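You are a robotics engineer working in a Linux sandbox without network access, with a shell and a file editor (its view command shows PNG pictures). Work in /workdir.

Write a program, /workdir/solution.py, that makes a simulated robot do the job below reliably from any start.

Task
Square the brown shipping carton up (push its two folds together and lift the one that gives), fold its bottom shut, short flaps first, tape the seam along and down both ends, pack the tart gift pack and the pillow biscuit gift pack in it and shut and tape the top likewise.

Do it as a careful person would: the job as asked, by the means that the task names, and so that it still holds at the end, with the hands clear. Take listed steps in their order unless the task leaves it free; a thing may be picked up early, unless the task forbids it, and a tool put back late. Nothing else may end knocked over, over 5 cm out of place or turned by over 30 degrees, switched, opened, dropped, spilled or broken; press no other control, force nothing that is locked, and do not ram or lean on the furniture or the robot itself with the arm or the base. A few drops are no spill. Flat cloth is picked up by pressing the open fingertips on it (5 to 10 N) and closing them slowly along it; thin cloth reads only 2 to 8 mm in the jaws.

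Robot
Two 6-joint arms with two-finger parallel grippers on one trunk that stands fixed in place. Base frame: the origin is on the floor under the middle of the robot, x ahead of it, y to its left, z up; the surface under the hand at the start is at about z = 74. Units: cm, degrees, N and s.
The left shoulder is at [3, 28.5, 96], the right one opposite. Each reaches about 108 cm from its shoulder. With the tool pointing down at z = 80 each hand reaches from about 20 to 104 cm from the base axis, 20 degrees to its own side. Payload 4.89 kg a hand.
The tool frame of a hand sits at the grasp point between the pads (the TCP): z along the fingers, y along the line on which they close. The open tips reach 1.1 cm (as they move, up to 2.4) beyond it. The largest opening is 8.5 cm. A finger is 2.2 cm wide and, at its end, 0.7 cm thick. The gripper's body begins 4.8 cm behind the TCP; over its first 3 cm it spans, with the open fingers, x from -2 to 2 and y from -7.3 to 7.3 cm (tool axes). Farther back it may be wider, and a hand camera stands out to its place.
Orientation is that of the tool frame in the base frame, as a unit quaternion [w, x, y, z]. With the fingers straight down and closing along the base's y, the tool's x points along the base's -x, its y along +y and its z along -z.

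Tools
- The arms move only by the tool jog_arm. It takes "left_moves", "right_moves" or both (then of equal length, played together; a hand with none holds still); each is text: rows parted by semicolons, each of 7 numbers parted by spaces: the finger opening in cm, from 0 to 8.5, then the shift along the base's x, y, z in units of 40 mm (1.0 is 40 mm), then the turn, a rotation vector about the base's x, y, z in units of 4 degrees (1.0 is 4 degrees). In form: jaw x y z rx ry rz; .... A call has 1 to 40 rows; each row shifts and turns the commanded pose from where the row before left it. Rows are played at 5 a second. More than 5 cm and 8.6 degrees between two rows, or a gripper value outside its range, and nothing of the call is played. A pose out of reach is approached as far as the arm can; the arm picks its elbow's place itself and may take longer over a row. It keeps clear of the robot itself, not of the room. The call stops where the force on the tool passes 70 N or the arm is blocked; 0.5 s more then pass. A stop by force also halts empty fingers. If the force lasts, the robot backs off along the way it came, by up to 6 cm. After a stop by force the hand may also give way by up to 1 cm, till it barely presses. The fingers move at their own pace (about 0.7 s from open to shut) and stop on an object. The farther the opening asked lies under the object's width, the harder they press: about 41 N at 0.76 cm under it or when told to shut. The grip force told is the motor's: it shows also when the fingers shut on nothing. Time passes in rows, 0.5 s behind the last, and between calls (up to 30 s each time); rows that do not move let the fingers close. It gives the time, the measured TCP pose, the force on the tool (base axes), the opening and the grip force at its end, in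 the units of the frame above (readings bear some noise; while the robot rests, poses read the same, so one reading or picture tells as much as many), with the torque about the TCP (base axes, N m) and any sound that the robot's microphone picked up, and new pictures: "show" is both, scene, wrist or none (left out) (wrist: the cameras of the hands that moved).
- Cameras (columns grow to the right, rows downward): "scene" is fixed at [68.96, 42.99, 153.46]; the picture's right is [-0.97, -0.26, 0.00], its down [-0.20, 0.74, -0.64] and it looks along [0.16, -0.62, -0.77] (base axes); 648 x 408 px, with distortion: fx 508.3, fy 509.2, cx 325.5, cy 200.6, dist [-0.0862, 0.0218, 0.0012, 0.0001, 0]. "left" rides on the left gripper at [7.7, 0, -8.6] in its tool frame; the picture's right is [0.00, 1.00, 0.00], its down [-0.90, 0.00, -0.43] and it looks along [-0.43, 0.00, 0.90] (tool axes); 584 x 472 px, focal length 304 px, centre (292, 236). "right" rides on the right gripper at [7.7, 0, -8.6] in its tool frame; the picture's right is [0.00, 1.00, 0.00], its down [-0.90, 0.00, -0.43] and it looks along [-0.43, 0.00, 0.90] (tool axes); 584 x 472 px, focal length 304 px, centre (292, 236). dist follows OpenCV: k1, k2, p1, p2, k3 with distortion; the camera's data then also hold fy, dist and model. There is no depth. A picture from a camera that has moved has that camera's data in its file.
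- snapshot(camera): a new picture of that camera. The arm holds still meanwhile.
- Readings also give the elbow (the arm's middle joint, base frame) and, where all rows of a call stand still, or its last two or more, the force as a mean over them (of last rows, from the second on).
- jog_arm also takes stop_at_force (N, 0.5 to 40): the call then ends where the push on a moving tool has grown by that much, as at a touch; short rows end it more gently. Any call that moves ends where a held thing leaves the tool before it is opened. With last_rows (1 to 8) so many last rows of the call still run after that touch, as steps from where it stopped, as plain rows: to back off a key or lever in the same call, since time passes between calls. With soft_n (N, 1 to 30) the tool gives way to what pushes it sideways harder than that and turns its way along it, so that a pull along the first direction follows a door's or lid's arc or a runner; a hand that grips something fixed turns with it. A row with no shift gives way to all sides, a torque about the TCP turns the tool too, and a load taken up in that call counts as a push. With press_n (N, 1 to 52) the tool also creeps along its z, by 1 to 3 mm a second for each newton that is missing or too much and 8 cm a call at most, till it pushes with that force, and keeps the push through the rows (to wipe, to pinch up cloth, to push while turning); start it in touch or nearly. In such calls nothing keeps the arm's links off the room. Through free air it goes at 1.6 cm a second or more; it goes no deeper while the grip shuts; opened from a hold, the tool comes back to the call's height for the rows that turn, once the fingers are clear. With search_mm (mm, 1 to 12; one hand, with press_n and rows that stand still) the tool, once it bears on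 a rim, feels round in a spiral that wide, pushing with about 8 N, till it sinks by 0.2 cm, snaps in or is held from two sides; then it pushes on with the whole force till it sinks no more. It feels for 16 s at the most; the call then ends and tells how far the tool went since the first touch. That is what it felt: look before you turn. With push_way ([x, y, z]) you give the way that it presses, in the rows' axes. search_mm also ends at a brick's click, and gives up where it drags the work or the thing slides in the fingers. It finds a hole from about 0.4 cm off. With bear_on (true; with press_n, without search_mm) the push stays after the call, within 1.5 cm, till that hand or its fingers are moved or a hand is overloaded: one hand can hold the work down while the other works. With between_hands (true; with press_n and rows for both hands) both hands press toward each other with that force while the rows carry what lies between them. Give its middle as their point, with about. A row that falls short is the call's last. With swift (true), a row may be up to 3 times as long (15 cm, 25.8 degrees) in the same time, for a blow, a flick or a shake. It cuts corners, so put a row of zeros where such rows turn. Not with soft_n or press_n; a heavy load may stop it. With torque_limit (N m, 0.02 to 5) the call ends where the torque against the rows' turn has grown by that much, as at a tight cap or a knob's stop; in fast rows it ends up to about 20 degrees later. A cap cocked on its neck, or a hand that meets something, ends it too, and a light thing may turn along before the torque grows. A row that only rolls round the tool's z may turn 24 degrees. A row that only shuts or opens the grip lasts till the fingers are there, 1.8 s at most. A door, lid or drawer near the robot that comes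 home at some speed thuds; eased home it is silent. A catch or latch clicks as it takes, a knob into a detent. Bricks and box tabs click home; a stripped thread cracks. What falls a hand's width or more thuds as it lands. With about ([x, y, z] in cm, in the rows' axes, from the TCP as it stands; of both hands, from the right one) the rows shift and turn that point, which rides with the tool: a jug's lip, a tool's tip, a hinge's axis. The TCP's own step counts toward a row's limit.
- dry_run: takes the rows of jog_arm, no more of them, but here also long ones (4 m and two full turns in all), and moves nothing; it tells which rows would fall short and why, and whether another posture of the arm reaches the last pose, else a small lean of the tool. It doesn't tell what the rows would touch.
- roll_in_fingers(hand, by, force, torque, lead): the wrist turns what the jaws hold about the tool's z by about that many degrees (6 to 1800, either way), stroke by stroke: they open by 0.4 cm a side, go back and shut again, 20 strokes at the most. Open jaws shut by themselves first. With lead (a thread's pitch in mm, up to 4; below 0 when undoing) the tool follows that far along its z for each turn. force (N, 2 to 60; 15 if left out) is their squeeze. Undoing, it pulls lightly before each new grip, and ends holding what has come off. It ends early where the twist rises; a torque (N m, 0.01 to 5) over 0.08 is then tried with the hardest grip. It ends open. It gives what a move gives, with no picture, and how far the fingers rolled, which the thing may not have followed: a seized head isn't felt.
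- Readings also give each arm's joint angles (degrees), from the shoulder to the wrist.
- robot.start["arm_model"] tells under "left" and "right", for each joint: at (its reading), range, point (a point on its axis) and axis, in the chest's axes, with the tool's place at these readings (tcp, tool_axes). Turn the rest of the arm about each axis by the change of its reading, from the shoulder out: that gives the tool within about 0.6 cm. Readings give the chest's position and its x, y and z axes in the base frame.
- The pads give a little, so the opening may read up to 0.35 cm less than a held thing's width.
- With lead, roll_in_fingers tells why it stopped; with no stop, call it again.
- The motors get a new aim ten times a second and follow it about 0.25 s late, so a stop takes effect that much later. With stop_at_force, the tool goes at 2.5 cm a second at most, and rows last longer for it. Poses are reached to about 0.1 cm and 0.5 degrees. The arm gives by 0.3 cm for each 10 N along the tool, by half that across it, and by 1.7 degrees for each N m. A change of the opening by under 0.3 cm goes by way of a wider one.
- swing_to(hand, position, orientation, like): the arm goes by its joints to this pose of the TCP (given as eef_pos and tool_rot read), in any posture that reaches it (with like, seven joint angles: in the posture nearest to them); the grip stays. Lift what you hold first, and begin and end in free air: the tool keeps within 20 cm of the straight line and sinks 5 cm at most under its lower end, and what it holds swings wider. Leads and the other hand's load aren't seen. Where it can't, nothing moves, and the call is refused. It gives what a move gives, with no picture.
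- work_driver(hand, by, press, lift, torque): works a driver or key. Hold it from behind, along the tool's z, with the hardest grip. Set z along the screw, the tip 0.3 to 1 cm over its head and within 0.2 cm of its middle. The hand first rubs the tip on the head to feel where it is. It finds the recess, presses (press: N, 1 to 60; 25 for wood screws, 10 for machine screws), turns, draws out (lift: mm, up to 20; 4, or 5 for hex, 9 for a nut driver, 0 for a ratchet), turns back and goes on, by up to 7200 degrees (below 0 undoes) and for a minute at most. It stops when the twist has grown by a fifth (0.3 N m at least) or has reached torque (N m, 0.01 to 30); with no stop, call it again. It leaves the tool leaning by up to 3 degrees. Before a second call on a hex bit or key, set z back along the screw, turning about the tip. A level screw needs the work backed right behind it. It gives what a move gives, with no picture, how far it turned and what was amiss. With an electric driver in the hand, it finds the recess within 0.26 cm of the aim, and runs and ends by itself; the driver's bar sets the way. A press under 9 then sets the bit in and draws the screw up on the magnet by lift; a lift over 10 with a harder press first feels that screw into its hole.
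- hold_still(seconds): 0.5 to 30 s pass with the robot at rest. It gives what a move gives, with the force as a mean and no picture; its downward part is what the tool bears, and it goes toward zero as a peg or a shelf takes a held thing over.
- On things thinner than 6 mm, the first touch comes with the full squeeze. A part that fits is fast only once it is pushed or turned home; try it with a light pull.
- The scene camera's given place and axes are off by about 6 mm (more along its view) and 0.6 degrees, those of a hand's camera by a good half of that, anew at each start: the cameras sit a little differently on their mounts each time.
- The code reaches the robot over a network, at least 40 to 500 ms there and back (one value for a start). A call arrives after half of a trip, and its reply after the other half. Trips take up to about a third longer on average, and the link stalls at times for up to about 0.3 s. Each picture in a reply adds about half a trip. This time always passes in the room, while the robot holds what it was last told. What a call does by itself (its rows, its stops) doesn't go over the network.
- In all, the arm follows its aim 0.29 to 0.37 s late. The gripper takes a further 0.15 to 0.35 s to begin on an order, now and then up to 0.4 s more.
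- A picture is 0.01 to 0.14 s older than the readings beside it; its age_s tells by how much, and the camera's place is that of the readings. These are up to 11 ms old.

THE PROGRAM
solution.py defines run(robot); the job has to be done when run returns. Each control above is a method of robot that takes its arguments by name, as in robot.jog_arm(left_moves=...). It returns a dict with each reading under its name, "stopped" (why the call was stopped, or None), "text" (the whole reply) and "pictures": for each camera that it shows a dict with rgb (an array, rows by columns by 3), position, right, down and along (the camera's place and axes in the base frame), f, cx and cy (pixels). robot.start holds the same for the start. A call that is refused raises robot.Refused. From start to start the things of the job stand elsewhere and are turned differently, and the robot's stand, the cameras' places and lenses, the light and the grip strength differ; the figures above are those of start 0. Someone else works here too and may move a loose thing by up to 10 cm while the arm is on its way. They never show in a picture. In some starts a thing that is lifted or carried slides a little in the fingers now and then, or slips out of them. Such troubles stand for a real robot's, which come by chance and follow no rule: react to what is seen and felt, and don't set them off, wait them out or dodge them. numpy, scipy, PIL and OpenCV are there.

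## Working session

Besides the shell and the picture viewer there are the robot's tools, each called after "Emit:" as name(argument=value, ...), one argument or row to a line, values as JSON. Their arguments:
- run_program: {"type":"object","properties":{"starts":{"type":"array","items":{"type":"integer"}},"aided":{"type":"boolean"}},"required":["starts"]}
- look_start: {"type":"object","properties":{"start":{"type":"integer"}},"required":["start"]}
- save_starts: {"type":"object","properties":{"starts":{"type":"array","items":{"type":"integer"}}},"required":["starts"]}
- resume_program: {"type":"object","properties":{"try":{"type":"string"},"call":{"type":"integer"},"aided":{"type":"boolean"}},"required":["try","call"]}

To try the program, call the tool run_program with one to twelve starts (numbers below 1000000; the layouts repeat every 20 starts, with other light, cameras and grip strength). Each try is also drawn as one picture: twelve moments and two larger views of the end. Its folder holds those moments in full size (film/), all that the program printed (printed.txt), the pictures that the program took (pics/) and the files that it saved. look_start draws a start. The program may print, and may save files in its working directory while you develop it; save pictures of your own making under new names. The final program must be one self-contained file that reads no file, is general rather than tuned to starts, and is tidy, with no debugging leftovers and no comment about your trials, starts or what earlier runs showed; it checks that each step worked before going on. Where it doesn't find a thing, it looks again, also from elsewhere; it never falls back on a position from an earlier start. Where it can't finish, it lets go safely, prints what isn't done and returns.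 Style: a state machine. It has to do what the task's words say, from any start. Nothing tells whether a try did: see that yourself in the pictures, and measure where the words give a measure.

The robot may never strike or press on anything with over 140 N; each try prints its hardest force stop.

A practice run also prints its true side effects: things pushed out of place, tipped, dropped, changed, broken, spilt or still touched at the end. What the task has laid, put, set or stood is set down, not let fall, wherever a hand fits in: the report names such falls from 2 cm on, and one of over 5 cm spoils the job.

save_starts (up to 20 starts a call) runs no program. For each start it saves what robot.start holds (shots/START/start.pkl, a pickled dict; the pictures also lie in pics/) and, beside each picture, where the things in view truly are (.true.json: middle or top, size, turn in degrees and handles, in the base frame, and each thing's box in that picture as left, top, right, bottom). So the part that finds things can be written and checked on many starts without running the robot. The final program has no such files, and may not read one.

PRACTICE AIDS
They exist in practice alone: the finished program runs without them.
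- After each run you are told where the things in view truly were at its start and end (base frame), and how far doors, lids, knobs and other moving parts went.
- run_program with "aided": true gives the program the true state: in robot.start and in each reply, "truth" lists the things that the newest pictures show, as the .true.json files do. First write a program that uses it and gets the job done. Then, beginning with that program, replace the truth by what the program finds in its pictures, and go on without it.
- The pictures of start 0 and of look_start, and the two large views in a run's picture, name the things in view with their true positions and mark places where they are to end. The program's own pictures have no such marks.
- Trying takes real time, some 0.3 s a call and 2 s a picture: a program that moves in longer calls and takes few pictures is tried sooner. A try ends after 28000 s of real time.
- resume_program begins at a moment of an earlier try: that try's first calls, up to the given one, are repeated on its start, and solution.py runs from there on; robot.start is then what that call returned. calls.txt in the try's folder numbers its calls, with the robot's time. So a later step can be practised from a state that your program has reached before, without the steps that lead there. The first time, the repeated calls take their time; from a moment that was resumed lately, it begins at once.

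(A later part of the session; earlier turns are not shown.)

```bash
cd /workdir/dev; sed -n 1,290p src/50_job.py
```

```text
# ---------------------------------------------------------------- the job

PACKS = ("tart", "pillow")
PACK_GRIP = 1.2         # height of the grip above the middle of a pack
HOLD_AT, HOLD_LEAN, HOLD_JAW = -5.5, 26, 4.6    # the left hand on the long flaps: place along the seam, lean, opening


def viewpoint(target, toward, degrees, distance):
    """The tool pose from which a hand's camera sees a point, clear of its own fingers."""
    orientation = lean(toward, degrees, toward)
    eye = vec(*target) - distance * place(orientation, [-sin(12), 0, cos(12)])
    return shift(eye) @ orientation @ shift(-7.7, 0, 8.6)


class Job:
    def __init__(self, robot):
        self.rig = Rig(robot)
        self.eyes = Eyes(robot)
        self.table = None       # near edge of the table, level with the tape gun
        self.gun = None
        self.roller = None
        self.carton = None
        self.packs = {}
        self.end = 0            # the end of the carton that is being shut: 0 bottom, 1 top
        self.to_pack = list(PACKS)

    # ------------------------------------------------------------ looking

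    def look_at_carton(self):
        guess = self.carton
        tall = guess.angle > 15
        target = guess.pose[:3, 3]
        goals = {"left": viewpoint(target, vec(-0.3, 1, 0), 35 if tall else 25, 44),
                 "right": viewpoint(target, vec(-1, -0.9, 0), 30 if tall else 20, 44)}
        self.rig.travel(goals, height=guess.boards()[..., 2].max() + 6, jaw=8.5)
        self.carton = self.eyes.carton([self.eyes.picture(h) for h in HANDS], guess)
        return self.carton

    def glance(self, hands=HANDS):
        """Makes sure from close by that the carton is still where it was seen."""
        seen = self.eyes.carton([self.eyes.picture(h) for h in hands], self.carton, close=True)
        d, w = between(self.carton.pose, seen.pose)
        if np.linalg.norm(d) > 1.2 or np.linalg.norm(w) > 6:
            self.carton = seen
            raise Moved("the carton has been moved")

    def survey(self):
        goals = {"left": viewpoint((80, -2, TABLE), vec(-1, 0.7, 0), 22, 55),
                 "right": viewpoint((76, -36, TABLE), vec(-1, 0, 0), 15, 55)}
        self.rig.travel(goals, height=108, jaw=8.5)
        pictures = [self.eyes.picture(c) for c in (*HANDS, "scene")]
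        self.table, self.gun, self.carton, self.packs = self.eyes.everything(pictures)
        return "lay out"

    # ------------------------------------------------------------ squaring the carton up

    def flat_frame(self):
        return level(*self.carton.pose[:2, 3], TABLE, heading(self.carton.pose))

    def lay_out(self):
        """Slides the flat carton to where both folds are free, the one that gives to the right."""
        goal = vec(self.table[0] + 5, self.table[1] + 24.5, -90)
        for _ in range(6):
            self.look_at_carton()
            now = vec(*self.carton.pose[:2, 3], heading(self.carton.pose))
            way = goal - now
            way[2] = wrap(way[2])
            if np.all(np.abs(way) < [1.5, 0.9, 3]):
                return "open"
            way[2] = np.clip(way[2], -48, 48)
            self.slide(now, way)
        raise Trouble("the flat carton would not slide into place")

    def slide(self, now, way):
        rig = self.rig
        spots = {h: place(turn(Z, -now[2] - way[2] / 2), [-1.5, 7.5 * SIDE[h], 0]) for h in HANDS}
        leans = {"left": lean(vec(-0.75, 0.66, 0), 30, -X), "right": lean(vec(-0.5, -1, 0), 5, -X)}

        def hands(at, depth):
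            frame = level(at[0], at[1], TABLE, at[2])
            return {h: tip(place(frame, spots[h]) + depth[h] * Z, leans[h], 0) for h in HANDS}

        above = hands(now, {"left": 2.7, "right": 2.4})
        rig.travel(above, height=TABLE + 14, jaw=0)
        self.glance()
        for hand in HANDS:
            if not rig.touch(hand, shift(0, 0, -2.6) @ above[hand]):
                raise Trouble("the flat carton was not felt under the fingers")
        zero = hands(now, dict.fromkeys(HANDS, 0))
        depth = {h: rig.aim[h][2, 3] - zero[h][2, 3] - 0.45 for h in HANDS}
        rig.go(**hands(now, depth), rest=2)
        rig.go(**each([hands(at, depth) for at in self.clear_slide(now, way)]), step=1.0, rest=2)
        rig.go(**raised(rig.aim, 6))
        self.carton = lying(*(now + way), self.carton.angle)

    def clear_slide(self, now, way):
        """The order of shifting and turning that keeps the flat carton farthest from the other things."""
        things = [(place(self.gun, [-10.2, 6.05, 0]), 5.8)] + [(place(self.gun, [x, 3.1, 0]), 1.7) for x in (-28, -22)]
        things += [(place(p, [x, 0, 0]), 2.8) for p in self.packs.values() for x in (-4, 0, 4)]
        parts = steps(0, 1, 0.125)
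        ways = [[now + way * t for t in steps(0, 1, 0.05)]]
        for order in itertools.permutations(np.diag(way)):
            ways.append([now + sum(order[:i]) + order[i] * t for i in range(3) for t in parts])

        def crowding(poses):
            worst = 0.0
            for x, y, yaw in poses:
                frame = inverse(level(x, y, 0, yaw))
                for point, radius in things:
                    gap = np.linalg.norm(np.maximum(np.abs(place(frame, point)[:2]) - [17.2, 12.2], 0))
                    worst = max(worst, radius - gap)
            return round(worst, 1)

        return min(ways, key=crowding)

    def open(self):
        """Pushes the two folds together and lifts the right one till the walls stand square."""
        rig = self.rig
        flat = self.flat_frame()
        across, jaw, fold = flat[:3, 0], 5.0, (LONG + SHORT) / 2

        def left(x, degrees=0.0):
            point = place(flat, [x, 0, 0.15 + 2 * FINGER * sin(degrees)])
            return tip(point, lean(-across, degrees, -across), jaw, x=-FINGER)

        def right(x, z=0.84):
            return tip(place(flat, [x, 0, z]), lean(across, 18, across), jaw, x=-FINGER)

        beside = {"left": left(-fold - 1.1), "right": right(fold + 1.3)}
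        rig.travel(raised(beside, 7), height=TABLE + 16, jaw=jaw)
        rig.go(**raised(beside, 3), step=1.5)
        self.glance()
        rig.go(**raised(beside, 1.5), step=1.5)
        if rig.move(**beside, step=0.4, stop_at_force=4):
            raise Trouble("a finger met something beside the folds")
        rig.go(left=left(-fold), step=0.5)
        if not rig.touch("right", right(fold - 2), force=5, step=0.15):
            raise Trouble("the folds were not felt")
        met = (place(rig.aim["right"], [-FINGER, 0, tip_reach(jaw)]) - flat[:3, 3]) @ across
        if abs(met - fold) > 0.7:
            raise Trouble("the folds were not where they were seen")
        rig.move(left=left(-fold), right=[right(met - 0.5), right(met - 0.6, 2.4), right(met - 1.2, 2.5)],
                 step=0.3, rest=3)

        carry = vec(max(71.0, self.table[0] + 5), self.table[1] + 24.5, TABLE) - flat[:3, 3]

        def pinch(angle, carried):
            degrees = np.interp(angle, [45, 80], [0, 26])
            height = 0.15 + 2 * FINGER * sin(degrees)
            out = BOARD * sin(angle) if height < 0.6 else (BOARD - (height - BOARD) * cos(angle)) / sin(angle)
            squeeze = np.interp(angle, [8, 25, 45, 90], [1.1, 0.7, 0.4, 0.25])
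            x = met - SHORT * (1 - cos(angle)) - squeeze * cos(angle / 2)
            z = BOARD + SHORT * sin(angle) - 0.8 * squeeze * sin(angle / 2)
            return {"left": shift(carry * carried) @ left(-fold - out, degrees), "right": shift(carry * carried) @ right(x, z)}

        rig.move(**each([pinch(a, 0) for a in steps(9, 24, 3)]), rest=2)
        if rig.force("left") @ across < -30:
            raise Trouble("the folds did not give")
        rig.follow(each([pinch(a, 0) for a in steps(24, 45, 3)] + [pinch(45, t) for t in steps(0, 1, 0.1)]))
        rig.follow(each([pinch(a, 1) for a in steps(45, 90, 3)]), rest=20)
        rig.follow(each([pinch(a, 1) for a in steps(90, 45, 3)]))
        rig.move(left=shift(Z - 1.5 * across) @ rig.aim["left"], right=shift(2.5 * across) @ rig.aim["right"],
                 jaw=jaw + 0.6, step=0.5)
        self.carton = lying(*place(shift(carry) @ flat, [-SHORT / 2 * (1 - cos(45)), 0, 0])[:2], heading(flat), 45)
        return "stand"

    @staticmethod
    def flap_grips(carton, bends=(22, 0)):
        """The hands on the two short bottom flaps, each bent by some degrees toward the left wall's side."""
        grips = {}
        for index, (hand, along, slant) in enumerate((("left", 1.0, 40), ("right", -2.0, 36))):
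            wall = carton.wall(index) @ turn(Z, -90 * SIDE[hand])
            grips[hand] = (wall @ shift(0, along, SHORT_HINGE) @ turn(Y, -bends[index]) @ shift(0, 0, FLAP - 1.3)
                           @ facing(-Z * cos(slant) - Y * sin(slant), -Y))
        return grips

    def stand(self):
        """Takes the tube by its short bottom flaps, creases it square and stands it bottom up."""
        rig = self.rig
        carton = self.look_at_carton()
        if carton.angle < 15:
            raise Trouble("the carton is still flat")
        grips = self.flap_grips(carton)
        astride = {"left": shift(-1.8 * carton.wall(0)[:3, 1]) @ grips["left"], "right": grips["right"]}
        rig.travel({h: astride[h] @ shift(0, 0, -5.5) for h in HANDS}, height=TABLE + 22, jaw=4.6)
        self.glance()
        rig.go(**astride, step=1.5)
        rig.grip(["right"], 0)
        rig.go(left=grips["left"], step=0.6)
        rig.grip(["left"], 0)
        self.check_flap_grips()

        held = lying(carton.pose[0, 3], self.table[1] + 31, -90, 90).resting(2).pose
        self.carry([Carton(blend(carton.pose, held, t), carton.angle + (90 - carton.angle) * t).resting(2 * t ** 0.5)
                    for t in steps(0, 1, 0.1)])
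        self.carry([Carton(held, a) for a in steps(90, 136, 5)], rest=35)
        self.carry([Carton(held, a) for a in steps(136, 90, 5)])

        stood = Carton(self.near_place(-29)).resting()
        rig.go(**each([self.flap_grips(Carton(blend(held, stood.pose, t)).resting(2 - t), (22 + 8 * t, 25 * t))
                       for t in steps(0, 1, 0.05)]))
        self.check_flap_grips()
        rig.go(**self.flap_grips(stood, (30, 25)), step=0.4)
        grips = self.flap_grips(stood, (15, 12))
        rig.go(**grips, rest=2)
        rig.grip(["right"], 4)
        rig.go(right=[grips["right"] @ shift(0, 0, -5), shift(0, -12, 8) @ grips["right"] @ shift(0, 0, -5)])
        rig.go(left=self.flap_grips(stood, (-6, 0))["left"], swing=4)
        rig.grip(["left"], 4)
        rig.go(left=rig.aim["left"] @ shift(0, 0, -8))
        self.carton = stood
        return "align"

    def work_place(self, height=0.0):
        """Where the carton is taped: turned the more, the harder its far end is to reach with the gun."""
        x, y = max(66.0, self.table[0] + 8), self.table[1] + 31.5
        return level(x, y, height, -27 - 0.6 * (x - 66) + 0.4 * (y + 8))

    def near_place(self, yaw):
        """Where the carton is stood up and packed."""
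        return level(max(66.0, self.table[0] + 5), self.table[1] + 31.5, 0, yaw)

    def carry(self, cartons, rest=0):
        self.rig.go(**each([self.flap_grips(c) for c in cartons]), rest=rest)
        self.check_flap_grips()

    def check_flap_grips(self):
        if not all(0.15 < self.rig.width(h) < 0.9 for h in HANDS):
            raise Trouble("a short flap is not in the fingers")

    # ------------------------------------------------------------ shutting an end

    def align(self):
        """Brings a standing carton back to the work place if it is far from it."""
        d, w = between(self.look_at_carton().footing(), self.work_place(self.carton.pose[2, 3]))
        if np.linalg.norm(d) < 4.5 and abs(w[2]) < 36:
            return "fold short"
        self.draw_into_place()
        self.rig.grip(["left"], 4)
        self.rig.go(left=self.rig.aim["left"] @ shift(0, 0, -7), jaw=4.6)
        return "align"

    def draw_into_place(self):
        """The left hand pinches the left long flap and slides the carton to where the tape gun reaches both ends."""
        rig, carton = self.rig, self.carton
        frame = carton.footing()
        goal = self.work_place(frame[2, 3])
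        index = max((2, 3), key=lambda i: carton.wall(i)[:3, 1] @ frame[:3, 1])

        def grip(at, bent):
            hinge = at @ shift(HOLD_AT, (SHORT + BOARD) / 2, LONG_HINGE)
            return hinge @ turn(X, bent) @ tip((FLAP - 2.9) * Z, lean(-X, HOLD_LEAN, -X), 0, x=FINGER)

        first = grip(frame, carton.flaps[self.end, index])
        rig.travel({"left": first @ shift(0, 0, -5)}, height=frame[2, 3] + LONG_HINGE + FLAP + 5, jaw=HOLD_JAW)
        self.glance(["left"])
        rig.go(left=first, step=1.5)
        rig.grip(["left"], 0)
        if not 0.15 < rig.width("left") < 0.9:
            raise Trouble("the long flap is not in the fingers")
        aim = goal
        for _ in range(3):
            rig.go(left=[grip(blend(frame, aim, t), 0) for t in np.linspace(0, 1, 6)], step=1.0, swing=4, rest=2)
            guess = carton.posed(goal @ inverse(carton.footing()) @ carton.pose)
            guess.flaps[self.end, index] = 0
            self.carton = self.eyes.carton([self.eyes.picture(h) for h in HANDS], guess)
            d, w = between(self.carton.footing(), goal)
            if np.linalg.norm(d) < 1.2 and abs(w[2]) < 2.5:
                return
            frame, aim = aim, shift(d * min(1, 2 / np.linalg.norm(d))) @ aim @ turn(Z, np.clip(w[2], -8, 8))

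    def fold_short(self):
        """Folds both short flaps in, well beyond level, till they stay down."""
        rig = self.rig
        frame = self.carton.footing() @ shift(0, 0, SHORT_HINGE)

        def hands(angle):
            poses = {}
            for hand, sign, degrees, camera in (("left", -1, 21, -X), ("right", 1, 4, X - 0.3 * Y)):
                point = vec(sign * (LONG / 2 - 5.3 * sin(angle) + BOARD * cos(angle)), sign * 1.2,
                            5.3 * cos(angle) + BOARD * sin(angle))
                edge = FINGER * np.clip((angle - 90 - degrees) / 10, -1, 1)
                poses[hand] = frame @ tip(point, turn(X, 8 * sign) @ lean(sign * X, degrees, camera), 0, x=edge)
            return poses

        deepest = (145, 138)[self.end]
        rig.travel(raised(hands(-22), 5), height=frame[2, 3] + FLAP + 6, jaw=0)
        self.glance()
        rig.go(**hands(-22))
        rig.go(**each([hands(a) for a in steps(-22, deepest, 6)]), rest=3)
```

```bash
cd /workdir/dev; sed -n 290,560p src/50_job.py
```

```text
        rig.go(**each([hands(a) for a in steps(-22, deepest, 6)]), rest=3)
        rig.wait(20)
        rig.go(**each([hands(a) for a in steps(deepest, 115, 8)]))
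        rig.go(**raised(rig.aim, 14))
        self.carton.flaps[self.end, :2] = 88
        return "fold long"

    def fold_long(self):
        """Folds the long flaps down, one hand always holding; the left ends up astride the seam."""
        rig = self.rig
        self.look_at_carton()
        self.draw_into_place()
        frame = self.carton.footing() @ shift(0, 0, LONG_HINGE)

        def on_flap(sign, angle, radius, x):
            return vec(x, sign * ((SHORT + BOARD) / 2 - radius * sin(angle) + BOARD / 2 * cos(angle)),
                       radius * cos(angle) + BOARD / 2 * sin(angle))

        def left(angle):
            point = on_flap(1, angle, np.interp(angle, [20, 70], [5.8, 4.5]), HOLD_AT)
            return frame @ tip(point, lean(-X, HOLD_LEAN, -X), HOLD_JAW, x=FINGER, y=HOLD_JAW / 2)

        def right(angle):
            point = on_flap(-1, angle, np.interp(angle, [0, 55], [5.5, 4.0]), 1.5)
            return frame @ tip(point, lean(-Y, 35, -Y), 0, x=FINGER * np.clip((angle - 55) / 10, -1, 1))

        first = self.carton.flaps[self.end, 2:].min() - 14
        rig.travel({"right": right(first)}, height=frame[2, 3] + FLAP + 8, jaw=0)
        rig.follow({"right": [right(a) for a in steps(first, 101, 5)]}, rest=2)
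        rig.grip(["left"], HOLD_JAW)
        rig.follow({"left": [left(a) for a in (0, *steps(0, 96, 5))]}, step=1.0, rest=3)
        print("held", rig.force("left"), rig.force("right"))
        rig.follow({"right": [rig.aim["right"] @ shift(0, 0, -4), shift(0, -8, 12) @ rig.aim["right"]]}, rest=2)
        self.carton.flaps[self.end] = 90
        rig.travel({"right": viewpoint(self.carton.pose[:3, 3], vec(-0.3, -1, 0), 25, 40)}, jaw=8.5)
        self.carton = self.eyes.carton([self.eyes.picture(h) for h in HANDS], self.carton)
        return "take gun"

    # ------------------------------------------------------------ taping

    def take_gun(self):
        rig = self.rig
        middle = place(self.gun, [-14, 4, 0])
        rig.travel({"right": viewpoint(middle, vec(-1, 0.25, 0), 8, 36)}, height=rig.aim["right"][2, 3], jaw=7)
        self.gun = self.eyes.gun([self.eyes.picture("right")], self.gun)
        grip = self.gun_grip()
        rig.travel({"right": shift(0, 0, 7) @ grip})
        seen, self.gun = self.gun, self.eyes.gun([self.eyes.picture("right")], self.gun)
        if np.linalg.norm(seen[:3, 3] - self.gun[:3, 3]) > 1.2:
            raise Moved("the tape gun has been moved")
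        rig.go(right=grip, step=1.5)
        rig.grip(["right"], 0, rest=8)
        if not 1.8 < rig.width("right") < 2.9:
            raise Trouble("the tape gun's handle is not in the fingers")
        rig.holds["right"] = "tape gun"
        rig.go(right=[shift(0, 0, 3) @ grip, shift(-3, 6, 22) @ grip])
        return "tape far end"

    def gun_grip(self):
        """The hand on the handle of the lying gun, swung a little away from the wall."""
        grip = self.gun @ GUN_GRIP
        swing = np.clip(GUN_HEADING - heading(self.gun), -10, 0)
        return shift(grip[:3, 3]) @ turn(Z, swing) @ shift(-grip[:3, 3]) @ grip

    def tape_far_end(self):
        """Starts the strip on the far wall and rolls it up over the edge."""
        rig = self.rig
        roller = self.roller = Roller(rig, self.carton)
        rig.travel({"right": roller.hand(5, 6, 0)}, height=rig.aim["right"][2, 3])
        rig.go(right=roller.hand(4, 3.2, 0), rest=4)
        held = self.eyes.held_gun(self.eyes.picture("left"), rig.pose("right") @ inverse(GUN_GRIP), self.carton)
        roller.grip = inverse(held) @ rig.pose("right")
        print("grip", rig.now["right_grip_force"], between(GUN_GRIP, roller.grip))
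        roller.off[0] = 0.8
        roller.hover([(END + 0.6, 2.8, 0), (END + 0.8, -1, -10), (END + 0.3, -TAPE_END, FAR_TILT)], step=1.5, rest=4)
        roller.weight = rig.force("right")
        for z in (-TAPE_END, -3, -1.1):
            roller.roll([(END, z, FAR_TILT)], -WALL_PUSH * X)
        edge = roller.roll_off([(END, z, FAR_TILT) for z in np.arange(-0.3, 4, 0.45)], -WALL_PUSH * X)
        roller.off[2] += edge[1] - 0.8
        roller.hover([(END - 0.6, 1.7, FAR_TILT + 8), (9.9, 1.9, -10)], step=0.5)
        roller.roll([(9.9, ROLLER, -10)], -SEAM_PUSH * Z)
        return "tape seam"

    def tape_seam(self):
        """Rolls the strip along the seam; once it holds the flaps, the left hand makes way."""
        rig, roller = self.rig, self.roller
        roller.along_seam(9.9, 7.5, 5, 2.5)
        aside = roller.frame @ tip(vec(-2, 6.15, 0), lean(Y - 0.25 * X, 35, Y - 0.25 * X), HOLD_JAW, x=FINGER)
        lifted = shift(0, 0, 2.5) @ rig.aim["left"]
        rig.go(left=[lifted, shift(roller.frame[:3, :3] @ vec(-2, 7, 1)) @ lifted, shift(0, 0, 2) @ aside])
        rig.go(left=shift(0, 0, -0.55) @ aside, step=0.5, rest=2)
        roller.along_seam(2.5, -1, -4, -6.5, -9)
        return "tape near end"

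    def tape_near_end(self):
        """Rolls the strip over the near edge and down the wall, and cuts it."""
        rig, roller = self.rig, self.roller
        edge = roller.roll_off([(x, ROLLER, NEAR_TILT) for x in np.arange(-10, -15, -0.5)], -SEAM_PUSH * Z)
        roller.off[0] += edge[0] + 11.45
        roller.hover([(-END - 0.6, 0.5, NEAR_TILT), (-END - 0.6, -1.6, NEAR_TILT)], step=0.5)
        for z in (-1.6, -3.2, -TAPE_END):
            roller.roll([(-END, z, NEAR_TILT)], WALL_PUSH * X)
        roller.hover([(-END - 0.4, -TAPE_END, 55), (-END - 0.4, -TAPE_END, 30)], swing=3)
        roller.hover([(-END - 4, -TAPE_END, 30), (-END - 9, -2, 30)], step=1.0)
        rig.go(left=shift(0, 0, 4) @ rig.aim["left"], jaw=6, step=1.0)
        return "put gun back"

    def put_gun_back(self):
        rig = self.rig
        rig.travel({"left": viewpoint(self.carton.pose[:3, 3], vec(-0.3, 1, 0), 35, 44)})
        swing = heading(self.gun_grip() @ inverse(GUN_GRIP)) - heading(self.gun)
        self.gun = self.gun @ shift(GUN_MIDDLE) @ turn(Z, swing) @ shift(-GUN_MIDDLE)
        grip = self.gun @ GUN_GRIP
        rig.go(right=shift(0, -8, 4) @ rig.aim["right"])
        rig.travel({"right": shift(0, 0, 3) @ grip}, height=TABLE + 32)
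        rig.touch("right", shift(0, 0, -1) @ grip, force=3)
        rig.holds["right"] = None
        rig.grip(["right"], 7)
        rig.go(right=shift(0, 0, 10) @ rig.aim["right"], step=1.5)
        return "check seam"

    def check_seam(self):
        self.look_at_carton()
        return "turn over" if self.end == 0 else "finish"

    # ------------------------------------------------------------ turning over and packing

    def turn_over(self):
        """Clamps the long walls between the hands and rolls the carton over by a quarter."""
        rig = self.rig
        carton = self.carton
        axis = carton.pose[:3, 1] * np.sign(carton.pose[1, 1])
        yaw = np.degrees(np.arctan2(-axis[0], axis[1]))
        bottom = carton.pose[:3, 2]
        start = level(*(carton.pose[:3, 3] + bottom * (1.0 if bottom[2] > 0.7 else -2.0)), yaw)
        inside = inverse(start) @ carton.pose

        def hands(frame, half):
            return {h: frame @ turn(Y, -57) @ tip(SIDE[h] * half * Y, lean(SIDE[h] * Y, degrees, SIDE[h] * Y), 6, x=-FINGER)
                    for h, degrees in zip(HANDS, (48, 30))}

        wall = SHORT / 2 + BOARD
        rig.travel(hands(start, wall + 2.5), height=carton.boards()[..., 2].max() + 5, jaw=6)
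        self.glance()
        rig.go(**hands(start, wall + 0.8), step=1.0)
        if not rig.move(**hands(start, wall - 1.0), step=0.2, stop_at_force=4):
            raise Trouble("the carton was not felt between the hands")
        half = np.mean([SIDE[h] * place(inverse(start) @ rig.aim[h], [-FINGER, 0, tip_reach(6)])[1] for h in HANDS])
        rig.go(**hands(start, half - 0.45), rest=3)
        print("clamp", half, rig.force("left"), rig.force("right"))

        goal = self.near_place(-6) @ turn(Y, 90) @ inside
        way = [carton.posed(blend(carton.pose, goal, t)).resting(min(1, 10 * t)) for t in steps(0, 1, 0.05)]
        rig.follow(each([hands(c.pose @ inverse(inside), half - 0.45) for c in way]), rest=2)
        print("clamp", half, rig.force("left"), rig.force("right"))
        self.carton = way[-1].resting()
        last = self.carton.pose @ inverse(inside)
        rig.move(**hands(last, half - 0.45), step=0.3, rest=2)
        rig.move(**hands(last, wall + 2.5), jaw=6.6, step=0.5)
        self.look_at_carton()
        if self.carton.pose[2, 2] > -0.7:
            return "turn over"
        self.end = 1
        return "spread"

    def spread(self):
        """Bends the long top flaps outward, to let the hand and its camera in."""
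        rig = self.rig
        frame = self.carton.footing() @ shift(0, 0, LONG_HINGE)

        def hands(angle):
            point = vec(0, SHORT / 2 + 5.6 * sin(angle), 5.6 * cos(angle))
            return {h: frame @ tip(point * [1, SIDE[h], 1], lean(SIDE[h] * Y, degrees, SIDE[h] * Y), 0, x=FINGER)
                    for h, degrees in zip(HANDS, (20, 10))}

        rig.travel(raised(hands(-16), 5), height=frame[2, 3] + FLAP + 6, jaw=0)
        self.glance()
        rig.go(**hands(-16))
        rig.go(**each([hands(a) for a in steps(-16, 55, 6)]), rest=10)
        rig.go(**each([hands(a) for a in steps(55, 10, 8)]))
        self.carton.flaps[1, 2:] = -27
        return "take pack"

    def pack_grip(self, pack):
        """The left hand's grip on a pack that leaves the most room to the joints and to the other things."""
        obstacles = [self.carton.boards().reshape(-1, 3), self.carton.boards().mean(1)]
        obstacles += [place(self.packs[n], CORNERS * PACK / 2) for n in self.to_pack[1:]]
        obstacles += [[(self.table[0] + 36 + 0.65 * z, self.table[1] + y, TABLE + z)
                       for y in range(36, 51, 2) for z in range(0, 27, 2)]]
        obstacles = np.vstack(obstacles)
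        hand = np.array([(0, 5.5, -5), (0, -5.5, -5), (8, 0, -10), (-4, 0, -10), (0, 0, -14), (0, 0, -20)], float)

        def grip(flip, yaw, tilt):
            return pack @ shift(0, 0, PACK_GRIP) @ turn(Z, flip + yaw) @ turn(X, tilt) @ lean(-X, 12, X)

        def cost(choice):
            pose = grip(*choice)
            gap = np.linalg.norm(place(pose, hand)[:, None] - obstacles, axis=2).min()
            spare = self.rig.arms["left"].spare(shift(0, 0, 7) @ pose)
            return abs(choice[1]) + abs(choice[2]) + 20 * max(0, 4.5 - gap) + 5 * max(0, 10 - spare) + 500 * (spare < 0)

        return grip(*min(itertools.product((0, 180), (0, -12, 12), (0, -10, 10, -20, 20)), key=cost))

    def take_pack(self):
        rig = self.rig
        self.look_at_carton()
        name = self.to_pack[0]
        middle = self.packs[name][:3, 3]
        toward = unit((rig.arms["left"].points[0] - middle) * [1, 1, 0])
        rig.travel({"left": viewpoint(middle, toward, 22, 32)}, height=TABLE + 24)
        self.packs[name] = self.eyes.pack([self.eyes.picture("left")], name, self.packs[name])
        grip = self.pack_grip(self.packs[name])
        rig.travel({"left": shift(0, 0, 7) @ grip}, height=TABLE + 20)
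        seen, self.packs[name] = self.packs[name], self.eyes.pack([self.eyes.picture("left")], name, self.packs[name])
        if np.linalg.norm(seen[:3, 3] - self.packs[name][:3, 3]) > 1.0:
            raise Moved("the %s pack has been moved" % name)
        rig.go(left=grip, step=1.0)
        rig.grip(["left"], 4.2, rest=8)
        rig.holds["left"] = name + " pack"
        rig.go(left=shift(0, 0, 5) @ grip, step=1.0, rest=2)
        print("pack", rig.width("left"), rig.force("left"), rig.now["left_grip_force"])
        if not 5.0 < rig.width("left") < 6.2:
            raise Trouble("the %s pack is not in the fingers" % name)
        return "put pack"

    def put_pack(self):
        rig = self.rig
        offset, tilt = (5.0, 20) if len(self.to_pack) == 2 else (-2.4, 0)
        frame = self.carton.footing()
        floor = TABLE + 2 * BOARD
        height = PACK[2] / 2 * cos(tilt) + PACK[1] / 2 * sin(tilt)
        pack = level(*place(frame, [offset, 0, 0])[:2], floor + height, heading(frame)) @ turn(Y, -tilt) @ turn(Z, -90)
        goal = pack @ shift(0, 0, PACK_GRIP) @ lean(-X, 12, X)
        above = rig.arms["left"].within_reach(shift(16 * Z - 0.6 * offset * frame[:3, 0]) @ goal)
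        rig.travel({"left": above}, height=TABLE + 25)
        self.eyes.pack([self.eyes.picture("left")], self.to_pack[0], None)
        rig.go(left=shift(0, 0, 5) @ goal, step=1.0)
        rig.touch("left", shift(0, 0, -1.5) @ goal, force=4)
        print("put", rig.aim["left"][2, 3] - goal[2, 3], rig.force("left"))
        rig.holds["left"] = None
        rig.grip(["left"], 6.6)
        rig.go(left=[rig.aim["left"] @ shift(0, 0, -4), shift(0, 0, 3) @ above], step=1.0)
        self.packs[self.to_pack.pop(0)] = pack
        return "take pack" if self.to_pack else "align"

    def finish(self):
        return None


def run(robot):
    job = Job(robot)
    state = "survey"
    while state:
        state = getattr(job, state.replace(" ", "_"))()
```

```bash
cd /workdir/dev; cat aid.py truth.py build.py data.py tv1.py tv4.py tv5.py t3.py
```

```text
import pickle, sys
from PIL import Image
np.set_printoptions(precision=2, suppress=True, linewidth=200)
class Spy:
    """wraps robot: logs calls, collects truth"""
    def __init__(s,robot): s.r=robot; s.start=robot.start; s.Refused=robot.Refused; s.T={}; s.ever={}; s.last=robot.start; s.n=0; s.trace=False; s.take(robot.start)
    def take(s,r):
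        for t in r.get('truth') or []: s.T[t['name'].replace('brown shipping carton','C')]=s.ever[t['name']]=t
        if 'left_eef_pos' in r: s.last=r
        return r
    def __getattr__(s,name):
        def f(**k):
            r=s.take(getattr(s.r,name)(**k)); s.n+=1
            if name in('jog_arm','swing_to'):
                known=('t:','left_','right_','chest','picture','stopped','left joints','right joints','stops so far','hardest press')+(('heard: rip',) if 'snap' not in r['text'] else ())
                ex=' | '.join(l for l in r['text'].split('\n') if l and not l.startswith(known))[:260]
                st=r['stopped'] or ''
                if 'changed by as much' in st: st='touch'
                if ex or (st and st!='touch'): print('  !%d'%s.n,st[:110],ex)
                if s.trace: s.traced(r)
            return r
        return f
    def traced(s,r):
        n=s.n; T=s.see(('scene',),'t%03d'%n); K=s.K(); o='  t%d'%n
        if K is not None:
            o+=' K%s y%.0f z%.2f a%.0f '%(K[:3,3].round(1),heading(K),K[2,2],s.ang)+' '.join('%s=%.0f'%(k[2].upper()+k.split()[2][0],t['now']) for k,t in sorted(T.items()) if 'flap' in k and abs(t['now'])>3)
        f=lambda h:np.array(r.get(h+'_mean force',r[h+'_wrist_force'])).round(0).astype(int).tolist()
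        g=T.get('blue tape gun')
        if g and r['right_gripper_width']<3 and g['centre'][2]>79:
            w,x,y,z=r['right_tool_rot']; m=shift(r['right_eef_pos']); m[:3,:3]=Rotation.from_quat([x,y,z,w]).as_matrix(); G=m@inverse(GUN_GRIP)
            o+=' gun%s'%(place(inverse(G),g['centre'])-[-13.95,4.9,0]).round(1)
        for k,nm in NAMES.items():
            if nm in T and s.trace in('take pack','put pack'): o+=' %s%s t%d'%(k[0],np.round(T[nm]['centre'],1),T[nm]['tilt'])
        print(o,'L',f('left'),'R',f('right'))
    def see(s,cams=('scene',),name=None):
        s.T={}
        for c in cams:
            r=s.snapshot(camera=c)
            if name: save(r['pictures'][c],name+('_'+c[0] if len(cams)>1 else ''),r.get('truth'))
        return s.T
    def state(s,tag='',cams=('scene',),name=None):
        T=s.see(cams,name); c=T.get('C')
        w=[t['now'] for k,t in T.items() if k in('C left wall','C right wall')]+[180-t['now'] for k,t in T.items() if k=='C back wall']
        fl=' '.join('%s=%.0f'%(k[2].upper()+k.split()[2][0],t['now']) for k,t in sorted(T.items()) if 'flap' in k and abs(t['now'])>.5)
        K=s.K()
        print('#%d %s:'%(s.n,tag),'ang',w[:1],fl,'' if K is None else 'K %s x%s z%s'%(K[:3,3].round(1),K[:3,0].round(2),K[:3,2].round(2)))
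    def K(s):
        """tube frame from whatever parts are seen: x to right wall, y to back wall, z to bottom"""
        T=s.T; w=[t['now'] for k,t in T.items() if k in('C left wall','C right wall')]+[180-t['now'] for k,t in T.items() if k=='C back wall']
        if not w: return None
        a=w[0]; d=vec(cos(a),sin(a),0); n=vec(-sin(a),cos(a),0)
        W={'front':(-7*d-.175*Y,5.05,Y),'back':(7*d+.175*Y,5.05,-Y),'left':(-10*X+.175*n,4.65,-n),'right':(10*X-.175*n,4.65,n)}
        P=[];Q=[]
        for k,(c,h,inw) in W.items():
            t=T.get('C' if k=='front' else 'C %s wall'%k)
            if t: P.append(c); Q.append(t['centre'])
            for e,g in(('bottom',1),('top',-1)):
                t=T.get('C %s %s flap'%(k,e))
                if t: P+= [c+g*h*Z, c+g*(h+3.6*cos(t['now']))*Z+3.6*sin(t['now'])*inw]; Q+=[t['pivot'],t['centre']]
        P=np.array(P);Q=np.array(Q)
        if len(P)<3 or np.linalg.svd(P-P.mean(0))[1][1]<1: return None
        R,_=Rotation.align_vectors(Q-Q.mean(0),P-P.mean(0)); K=np.eye(4); K[:3,:3]=R.as_matrix(); K[:3,3]=Q.mean(0)-K[:3,:3]@P.mean(0); s.ang=a
        return K
    def feel(s,tag='',hs=HANDS):
        r=s.last
        print('#%d %s t=%.0f'%(s.n,tag,r['t']),*['%s p%s F%s T%s w%.2f'%(h[0].upper(),np.round(r[h+'_eef_pos'],1),np.array(r[h+'_wrist_force']),np.array(r[h+'_torque']),r[h+'_gripper_width']) for h in hs])
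def save(p,name,truth=None):
    Image.fromarray(np.asarray(p['rgb']).astype('uint8')).save(name+'.png'); pickle.dump(dict(pic=p,truth=truth),open(name+'.pkl','wb'))
import os
class TruthEyes:
    def __init__(s,robot): s.robot=robot; s.job=None
    def picture(s,camera):
        r=s.robot.snapshot(camera=camera); p=dict(r['pictures'][camera]); p['truth']=r.get('truth'); p['name']=camera
        p['tools']={h:s.job.rig.pose(h) for h in HANDS}; p['jaws']={h:s.job.rig.width(h) for h in HANDS}; p['joints']={h:s.job.rig.now[h+'_joint angles'] for h in HANDS}
        return p
    def keep(s,kind,pictures,**k):
        s.robot.T={}
        for p in pictures: s.robot.take(p)
        pickle.dump(dict(kind=kind,pictures=pictures,state=s.job.state,**k),open('see_%03d_%s.pkl'%(s.robot.n,kind),'wb'))
    def thing(s,n):
        if n not in s.robot.T: s.robot.snapshot(camera='scene')
        t=s.robot.T.get(n) or s.robot.ever[n]; return level(*t['centre'],t['yaw'])
    def true_carton(s,guess,close=False):
        K=s.robot.K()
        if K is None: s.robot.snapshot(camera='scene'); K=s.robot.K()
        if K is None and (guess is None or guess.angle<10):
            c=s.robot.T.get('C') or s.robot.ever['brown shipping carton']; m=place(level(*c['centre'],c['yaw']),[7,0,0]); K=lying(m[0],m[1],c['yaw'],2).pose; s.robot.ang=2
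        if K is None: print('carton unseen'); return guess
        F=np.zeros((2,4)) if guess is None else guess.flaps.copy()
        for e,en in enumerate(('bottom','top')):
            for i,w in enumerate(('left','right','front','back')):
                t=s.robot.T.get('C %s %s flap'%(w,en))
                if t: F[e,i]=t['now']
        if not close: print('#%d see'%s.robot.n,K[:3,3].round(1),'x',K[:3,0].round(2),'z',K[:3,2].round(2),'a%.0f'%s.robot.ang,F.round().astype(int).tolist())
        return Carton(K,s.robot.ang,F)
    def everything(s,pictures):
        s.keep('all',pictures); g=s.thing('blue tape gun')
        return vec(g[0,3]-15.3,g[1,3]),g@shift(13.95,-4.9,0),s.true_carton(None),{k:s.thing(n) for k,n in NAMES.items()}
    def carton(s,pictures,guess,close=False):
        s.keep('glance' if close else 'carton',pictures,guess=(guess.pose,guess.angle,guess.flaps)); return s.true_carton(guess,close)
    def gun(s,pictures,guess):
        s.keep('gun',pictures,guess=guess); return s.thing('blue tape gun')@shift(13.95,-4.9,0)
    def pack(s,pictures,name,guess):
        s.keep('pack',pictures,guess=guess,name=name); return s.thing(NAMES[name])
    def held_gun(s,p,guess,carton):
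        s.keep('held',[p],guess=guess,carton=(carton.pose,carton.angle,carton.flaps)); t=s.robot.see(('right','scene')).get('blue tape gun')
        if not t: print('gun unseen'); return guess
        c=place(inverse(guess),t['centre'])-[-13.95,4.9,0]; h=place(inverse(guess),t['handles'][0])-[-23.2,3.1,0]
        return guess@shift(-13.95+c[0],0,c[2])@turn(Y,-np.degrees((c[2]-h[2])/9.25))@shift(13.95,0,0)
    def __getattr__(s,n):
        def f(p,*a):
            s.keep(n,p if isinstance(p,list) else [p],args=[(x.pose,x.angle,x.flaps) if isinstance(x,Carton) else x for x in a])
        return f
NAMES={'tart':'tart gift pack','pillow':'pillow biscuit gift pack'}
def run(robot):
    spy=Spy(robot); state='survey'; n=0
    if RESUME:
        d=pickle.load(open(RESUME,'rb')); spy.start=dict(spy.start); spy.start['arm_model']=d['model']; spy.start['chest position']=d['chest']
        if 'left_eef_pos' not in spy.start: spy.start.update(d['now']); spy.last=spy.start
    job=Job(spy)
    if TRUE_EYES: job.eyes=TruthEyes(spy); job.eyes.job=job
    if RESUME:
        d=pickle.load(open(RESUME,'rb')); spy.n=d.pop('n'); state=d.pop('state'); job.rig.aim=d.pop('aim'); job.rig.jaw=d.pop('jaw'); d.pop('now')
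        d['carton']=Carton(*d['carton']); r=d.pop('roller',None); job.__dict__.update(d); state={'tape':'tape far end'}.get(state,state)
        if r: job.roller=Roller(job.rig,job.carton); job.roller.__dict__.update(r)
    else: job.model=robot.start['arm_model']; job.chest=robot.start['chest position']
    import builtins; log=open('log.txt','w'); out=[]
    def say(*a):
        builtins.print(*a,file=log,flush=True); l=' '.join(map(str,a))
        if not l.startswith(('roll','#','held','clamp','pack','put','grip','==')) or 'end:' in l: builtins.print(l[:300])
    globals()['print']=say
    while state and state!=UNTIL:
        job.state=state; spy.trace=state in TRACE and state
        if job.carton is not None:
            d={k:v for k,v in job.__dict__.items() if k not in('rig','eyes')}; c=job.carton
            d.update(roller=job.roller and {k:v for k,v in job.roller.__dict__.items() if k!='rig'},carton=(c.pose,c.angle,c.flaps),n=spy.n,aim=job.rig.aim,now={k:v for k,v in job.rig.now.items() if k not in('pictures','truth')},jaw=job.rig.jaw); pickle.dump(d,open('state_%d.pkl'%spy.n,'wb'))
        print('== %s @%d t%.0f'%(state,spy.n,spy.last['t']))
        try: state=getattr(job,state.replace(' ','_'))()
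        except Trouble as e:
            print('TROUBLE',state,e); spy.feel(); spy.state('end',('scene','left','right'),'trouble%d'%spy.n); n+=1
            print({k:(t['centre'],t['yaw'],t.get('tilt')) for k,t in spy.T.items() if k[0]!='C' and 'leaf' not in k})
            if n>4: return
            if isinstance(e,Moved):
                if state in('turn over','spread'): job.look_at_carton()
                if state=='open': state='lay out'
                if state=='fold short': state='align'
            elif isinstance(e,Dropped) and 'pack' in state: state='take pack'
            else: return
"""build.py: final; build.py dev [r=RUN:CALL] [u=STATE] [real] [extra.py]"""
import sys,glob
src=''.join(open(f).read() for f in sorted(glob.glob('/workdir/dev/src/*.py')))
A=sys.argv[1:]
if A:
    o=dict(a.split('=') for a in A if '=' in a); res=None
    if 'r' in o:
        run,call=o['r'].split(':'); run,_,st=run.partition('_'); d=glob.glob('/workdir/runs/%03d_start%s'%(int(run),st or '*'))[0]; res=glob.glob(d+'/state_%s.pkl'%call)[0]
    src+='\n\nRESUME=%r; UNTIL=%r; TRUE_EYES=%r; TRACE=%r\n'%(res,o.get('u','').replace('_',' '),'real' not in A,o.get('t','').replace('_',' ').split(','))
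    src+=''.join(open(f).read()+'\n' for f in ['/workdir/dev/aid.py','/workdir/dev/truth.py']+[a for a in A if a.endswith('.py')])
open('/workdir/solution.py','w').write(src)
"""offline vision data: see files with true poses"""
import glob,pickle,sys,numpy as np
sys.path.insert(0,'/workdir/dev')
SRC=''.join(open(f).read() for f in sorted(glob.glob('/workdir/dev/src/*.py')))
exec(SRC); exec(open('/workdir/dev/aid.py').read())
NAMES={'tart':'tart gift pack','pillow':'pillow biscuit gift pack'}
class S0(Spy):
    def __init__(s): s.T={}; s.ever={}
def truth(d):
    s=S0()
    for p in d['pictures']: s.take(p)
    K=s.K(); c=None
    if K is not None:
        F=np.array(d['guess'][2]).copy() if d['kind'] in('carton','glance') else np.zeros((2,4)); known=np.zeros((2,4),bool)
        for e,en in enumerate(('bottom','top')):
            for i,w in enumerate(('left','right','front','back')):
                t=s.T.get('C %s %s flap'%(w,en))
                if t: F[e,i]=t['now']; known[e,i]=True
        c=Carton(K,s.ang,F); c.known=known
    d['true']=c; d['T']=s.T
    g=s.T.get('blue tape gun'); d['truegun']=g and level(*g['centre'],g['yaw'])@shift(13.95,-4.9,0)
    d['truepacks']={k:level(*s.T[n]['centre'],s.T[n]['yaw']) for k,n in NAMES.items() if n in s.T}
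    return d
def see(f):
    d=truth(pickle.load(open(f,'rb'))); d['file']=f; d['id']=f.split('/')[-2].replace('_start','_')+':'+f.split('/')[-1][4:7]; return d
def files(kind='*',runs='03[2-9]'): return sorted(glob.glob('/workdir/runs/%s_start*/see_*_%s.pkl'%(runs,kind)))
import json
def layout(n):
    T={}
    for c in('scene','left','right'):
        for t in json.load(open(f'/workdir/shots/{n%20}/pics/000_{c}.true.json'))['things']: T[t['name']]=t
    g=T['blue tape gun']; c=T['brown shipping carton']; m=place(level(*c['centre'],c['yaw']),[7,0,0])
    return vec(g['centre'][0]-15.3,g['centre'][1]),level(*g['centre'],g['yaw'])@shift(13.95,-4.9,0),lying(m[0],m[1],c['yaw'],2),{k:level(*T[n]['centre'],T[n]['yaw']) for k,n in NAMES.items()}
def start_of(f): return int(f.split('/')[-2].split('start')[1])
from data import *
from PIL import Image, ImageDraw
import time
class PRig:
    def pose(s,h): return s.p['tools'][h]
    def width(s,h): return s.p['jaws'][h]
def new_eyes(): return Eyes(PRig())
def views(E,d):
    out=[]
    for p in d['pictures']:
        if p['name'] in HANDS: E.rig.p=p; out.append(E.view(p['name'],p))
    return out
def show(v,colour,shapes=(),cols=((0,255,255),(255,0,255),(255,255,0),(0,255,0),(255,255,255),(255,128,0)),tint=.3):
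    m=v.marks[colour]; im=(v.rgb/255)**.7*255
    im=im*(1-tint)+tint*np.stack([m.clip(0,1)*255,0*m,(-m).clip(0,1)*255],-1); im=im.astype('uint8').copy()
    for s,c in zip(shapes,cols):
        if s is None: continue
        cs,_=cv2.findContours(v.cover(s).astype('uint8'),cv2.RETR_LIST,cv2.CHAIN_APPROX_NONE); cv2.drawContours(im,cs,-1,c,1)
    return im
def sheet(ims,cols,scale,labels=None):
    W=Image.new('RGB',(int(584*scale)*cols,int(472*scale)*((len(ims)+cols-1)//cols)))
    for k,im in enumerate(ims):
        i=Image.fromarray(im); s=min(584/i.width,472/i.height)*scale; i=i.resize((int(i.width*s),int(i.height*s)),Image.LANCZOS)
        if labels: ImageDraw.Draw(i).text((3,3),labels[k],fill=(255,255,0))
        W.paste(i,((k%cols)*int(584*scale),(k//cols)*int(472*scale)))
    W.save('/workdir/v/m.png')
def err(c,t):
    d=c.pose[:3,3]-t.pose[:3,3]; w=between(t.pose,c.pose)[1]
    return np.r_[d,w[2],c.angle-t.angle,np.where(getattr(t,'known',True),c.flaps-t.flaps,0).ravel()]
def perr(p,t,per=360): return None if p is None else np.r_[(p-t)[:2,3],wrap(heading(p)-heading(t),per)].round(1)
def get(a):
    r,n=a.split(':'); return see(glob.glob('/workdir/runs/%s/see_%s_*'%(r.replace('_','_start'),n))[0])
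from tv1 import *
ims=[];L=[]
for f in files('all','0[23]*'):
    d=see(f)
    if 'tools' not in d['pictures'][0]: continue
    E=new_eyes(); V=views(E,d); x0,G,C,P=layout(start_of(f)); t0=time.time(); o=d['id']
    T=E.table(V); o+=' table %s %.2f'%(perr(T,level(*x0,74,0)),E.last.support)
    if T is None: print(o); continue
    lf=E.leaflet(V,T); o+=' leaf %s %.2f'%(perr(lf,level(*x0,74,0)),E.last.support)
    mid=T@shift(26,41,0)
    g=E.gun(V,mid@shift(0,0,2.9)@shift(14,-5,0),36,180); o+=' gun %s %.2f'%(perr(g,G),E.last.support)
    pk={}
    for n in P: pk[n]=E.pack(V,n,mid@shift(0,0,1.9),40); o+=' %s %s %.2f'%(n[0],perr(pk[n],P[n],180),E.last.support)
    c=E.carton(V,lying(*mid[:2,3],-90,2),28,90); o+=' C %s %.2f'%(c and perr(c.pose,C.pose,180),E.last.support)
    print(o,'%.1fs'%(time.time()-t0))
    sh=lambda p,s:None if p is None else place(p,s)
    if len(ims)<8:
      for v,col in zip(V,('table','paper') if len(ims)%4 else ('gun','pillow')): ims.append(show(v,col,[sh(T,TABLE_SHAPE),sh(lf,LEAFLET_SHAPE),sh(g,GUN_SHAPE),*[sh(p,CORNERS[None]*PACK/2) for p in pk.values()],c and c.boards()])); L.append(d['id']+col)
sheet(ims,4,.8,L)
from tv1 import *
from multiprocessing import Pool
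def one(run):
    E=new_eyes(); out=[]; R=[]; keep=[]
    for f in sorted(glob.glob(run+'/see_*.pkl')):
        d=see(f); k=d['kind']; V=views(E,d); t=d['true']; o=None
        if k=='all':
            x0,G,C,P=layout(start_of(f)); E.carton(V,C)
        elif k=='carton' and t:
            c=E.carton(V,Carton(*d['guess'])); F=E.last
            if c is None: o='NONE %.2f'%F.support
            else:
                e=err(c,t); R.append(e); fl=e[5:][np.abs(e[5:]).argmax()]
                if np.abs(e[:2]).max()>.45 or abs(e[3])>1.5 or abs(fl)>12 or F.support<.82: o='err %s flap %.0f sup %.2f'%(e[:5].round(1),fl,F.support)
        elif k=='glance' and t:
            g=Carton(*d['guess']); c,F=E.fit_carton(V,g); e=err(c,t); E.learn(F)
            if np.abs(e[:2]).max()>.5 or abs(e[3])>2 or F.support<.8 or F.length<500: o='glance err %s sup %.2f len %.0f'%(e[:5].round(1),F.support,F.length)
        elif k=='gun' and d['truegun'] is not None:
            g=E.gun(V,d['guess']); keep.append((f,E.mounts.copy(),dict(E.casts)))
            if '-g' in sys.argv: o='gun %s %.2f %.0f'%(perr(g if g is None else g@shift(-20,3,0),d['truegun']@shift(-20,3,0)),E.last.support,E.last.length)
        elif k=='pack' and d['guess'] is not None and d['name'] in d['truepacks']:
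            g=E.pack(V,d['name'],d['guess']); e=perr(g,d['truepacks'][d['name']],180)
            if e is None or np.abs(e[:2]).max()>.3 or abs(e[2])>2 or E.last.support<.8: o='pack %s %s %.2f %.0f'%(d['name'],e,E.last.support,E.last.length)
        elif k in('held','pack'): keep.append((f,E.mounts.copy(),dict(E.casts)))
        if o: out.append('%s %s %s'%(d['id'],d['state'],o))
    e=np.array(R); out.append('%s mean %s sd %s mount %s'%(run[-11:],e[:,:5].mean(0).round(2),e[:,:5].std(0).round(2),E.mounts.round(1)))
    return '\n'.join(out),keep
if __name__=='__main__':
    runs=[r for r in sorted(glob.glob('/workdir/runs/%s_*'%sys.argv[1])) if len(glob.glob(r+'/see_*'))>5]; K=[]
    for o,k in Pool(2).imap(one,runs): print(o,flush=True); K+=k
    pickle.dump(K,open('/tmp/keep.pkl','wb'))
"""kinematic dry run of the whole job on all layouts, perfect sight"""
from fake import *
import json,pickle
G=load(); globals().update({k:v for k,v in G.items() if not k.startswith('__')})
G['print']=lambda *a:None
def layout(n):
    T={}
    for c in('scene','left','right'):
        for t in json.load(open(f'/workdir/shots/{n}/pics/000_{c}.true.json'))['things']: T[t['name']]=t
    g=T['blue tape gun']; c=T['brown shipping carton']; m=place(level(*c['centre'],c['yaw']),[7,0,0])
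    return vec(g['centre'][0]-15.3,g['centre'][1]),level(*g['centre'],g['yaw'])@shift(13.95,-4.9,0),lying(m[0],m[1],c['yaw'],2),{k:level(*T[n]['centre'],T[n]['yaw']) for k,n in(('tart','tart gift pack'),('pillow','pillow biscuit gift pack'))}
class Blind:
    def __init__(s,L): s.L=L
    def picture(s,c): return None
    def everything(s,p): return s.L
    def carton(s,p,g,close=False): return g
    def gun(s,p,g): return g
    def pack(s,p,n,g): return g
    def held_gun(s,p,g,c): return g
    def __getattr__(s,n): return lambda *a,**k:None
class FRig(Rig):
    def move(s,left=None,right=None,**k):
        if 'stop_at_force' in k and s.state!='open-down':
            f={'open':.38,'turn over':.5,'lay out':.55,'put pack':.77,'put gun back':.75}.get(s.state,1)
            if s.state=='open' and left is not None: return super().move(left,right)
            super().move(*[None if w is None else blend(s.aim[h],w,f) for h,w in zip(HANDS,(left,right))]); return 'touch'
        return super().move(left,right,**k)
    def width(s,h): return {'stand':.35,'align':.35,'fold long':.35,'take gun':2.2,'take pack':5.5,'put pack':5.5}.get(getattr(s,'state',''),8.5)
    def force(s,h):
        return vec(0,0,0)
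    def wait(s,t): pass
src=open('/workdir/dev/src/45_roller.py').read().replace('felt > 0.8 * force','True').replace('(force - felt)','0').replace('press([spot], push) < 1.5','press([spot], push) < 1.5 and (spot[1] > .5 and spot[0] > 0 or -12 < spot[0] < -11.4)'); exec(src,G)
for n in map(int,sys.argv[1:]) if sys.argv[1:] else range(20):
    L=layout(n); f=Fake(tuple(L[0].round(1).tolist())); f.start.update(arm_model=kin.M); f.start['chest position']=[0,0,96]
    j=Job(f); j.rig=FRig(f); j.eyes=Blind(L); st='survey'; print('layout',n)
    while st:
        j.rig.state=st; f.state=st+str(j.end)
        try: nx=getattr(j,st.replace(' ','_'))()
        except Trouble as e: print('  ',st,'TROUBLE',e); break
        f.report(st+str(j.end)); st=nx
    pickle.dump(f.keys,open('/workdir/dev/keys_%d.pkl'%n,'wb'))
```

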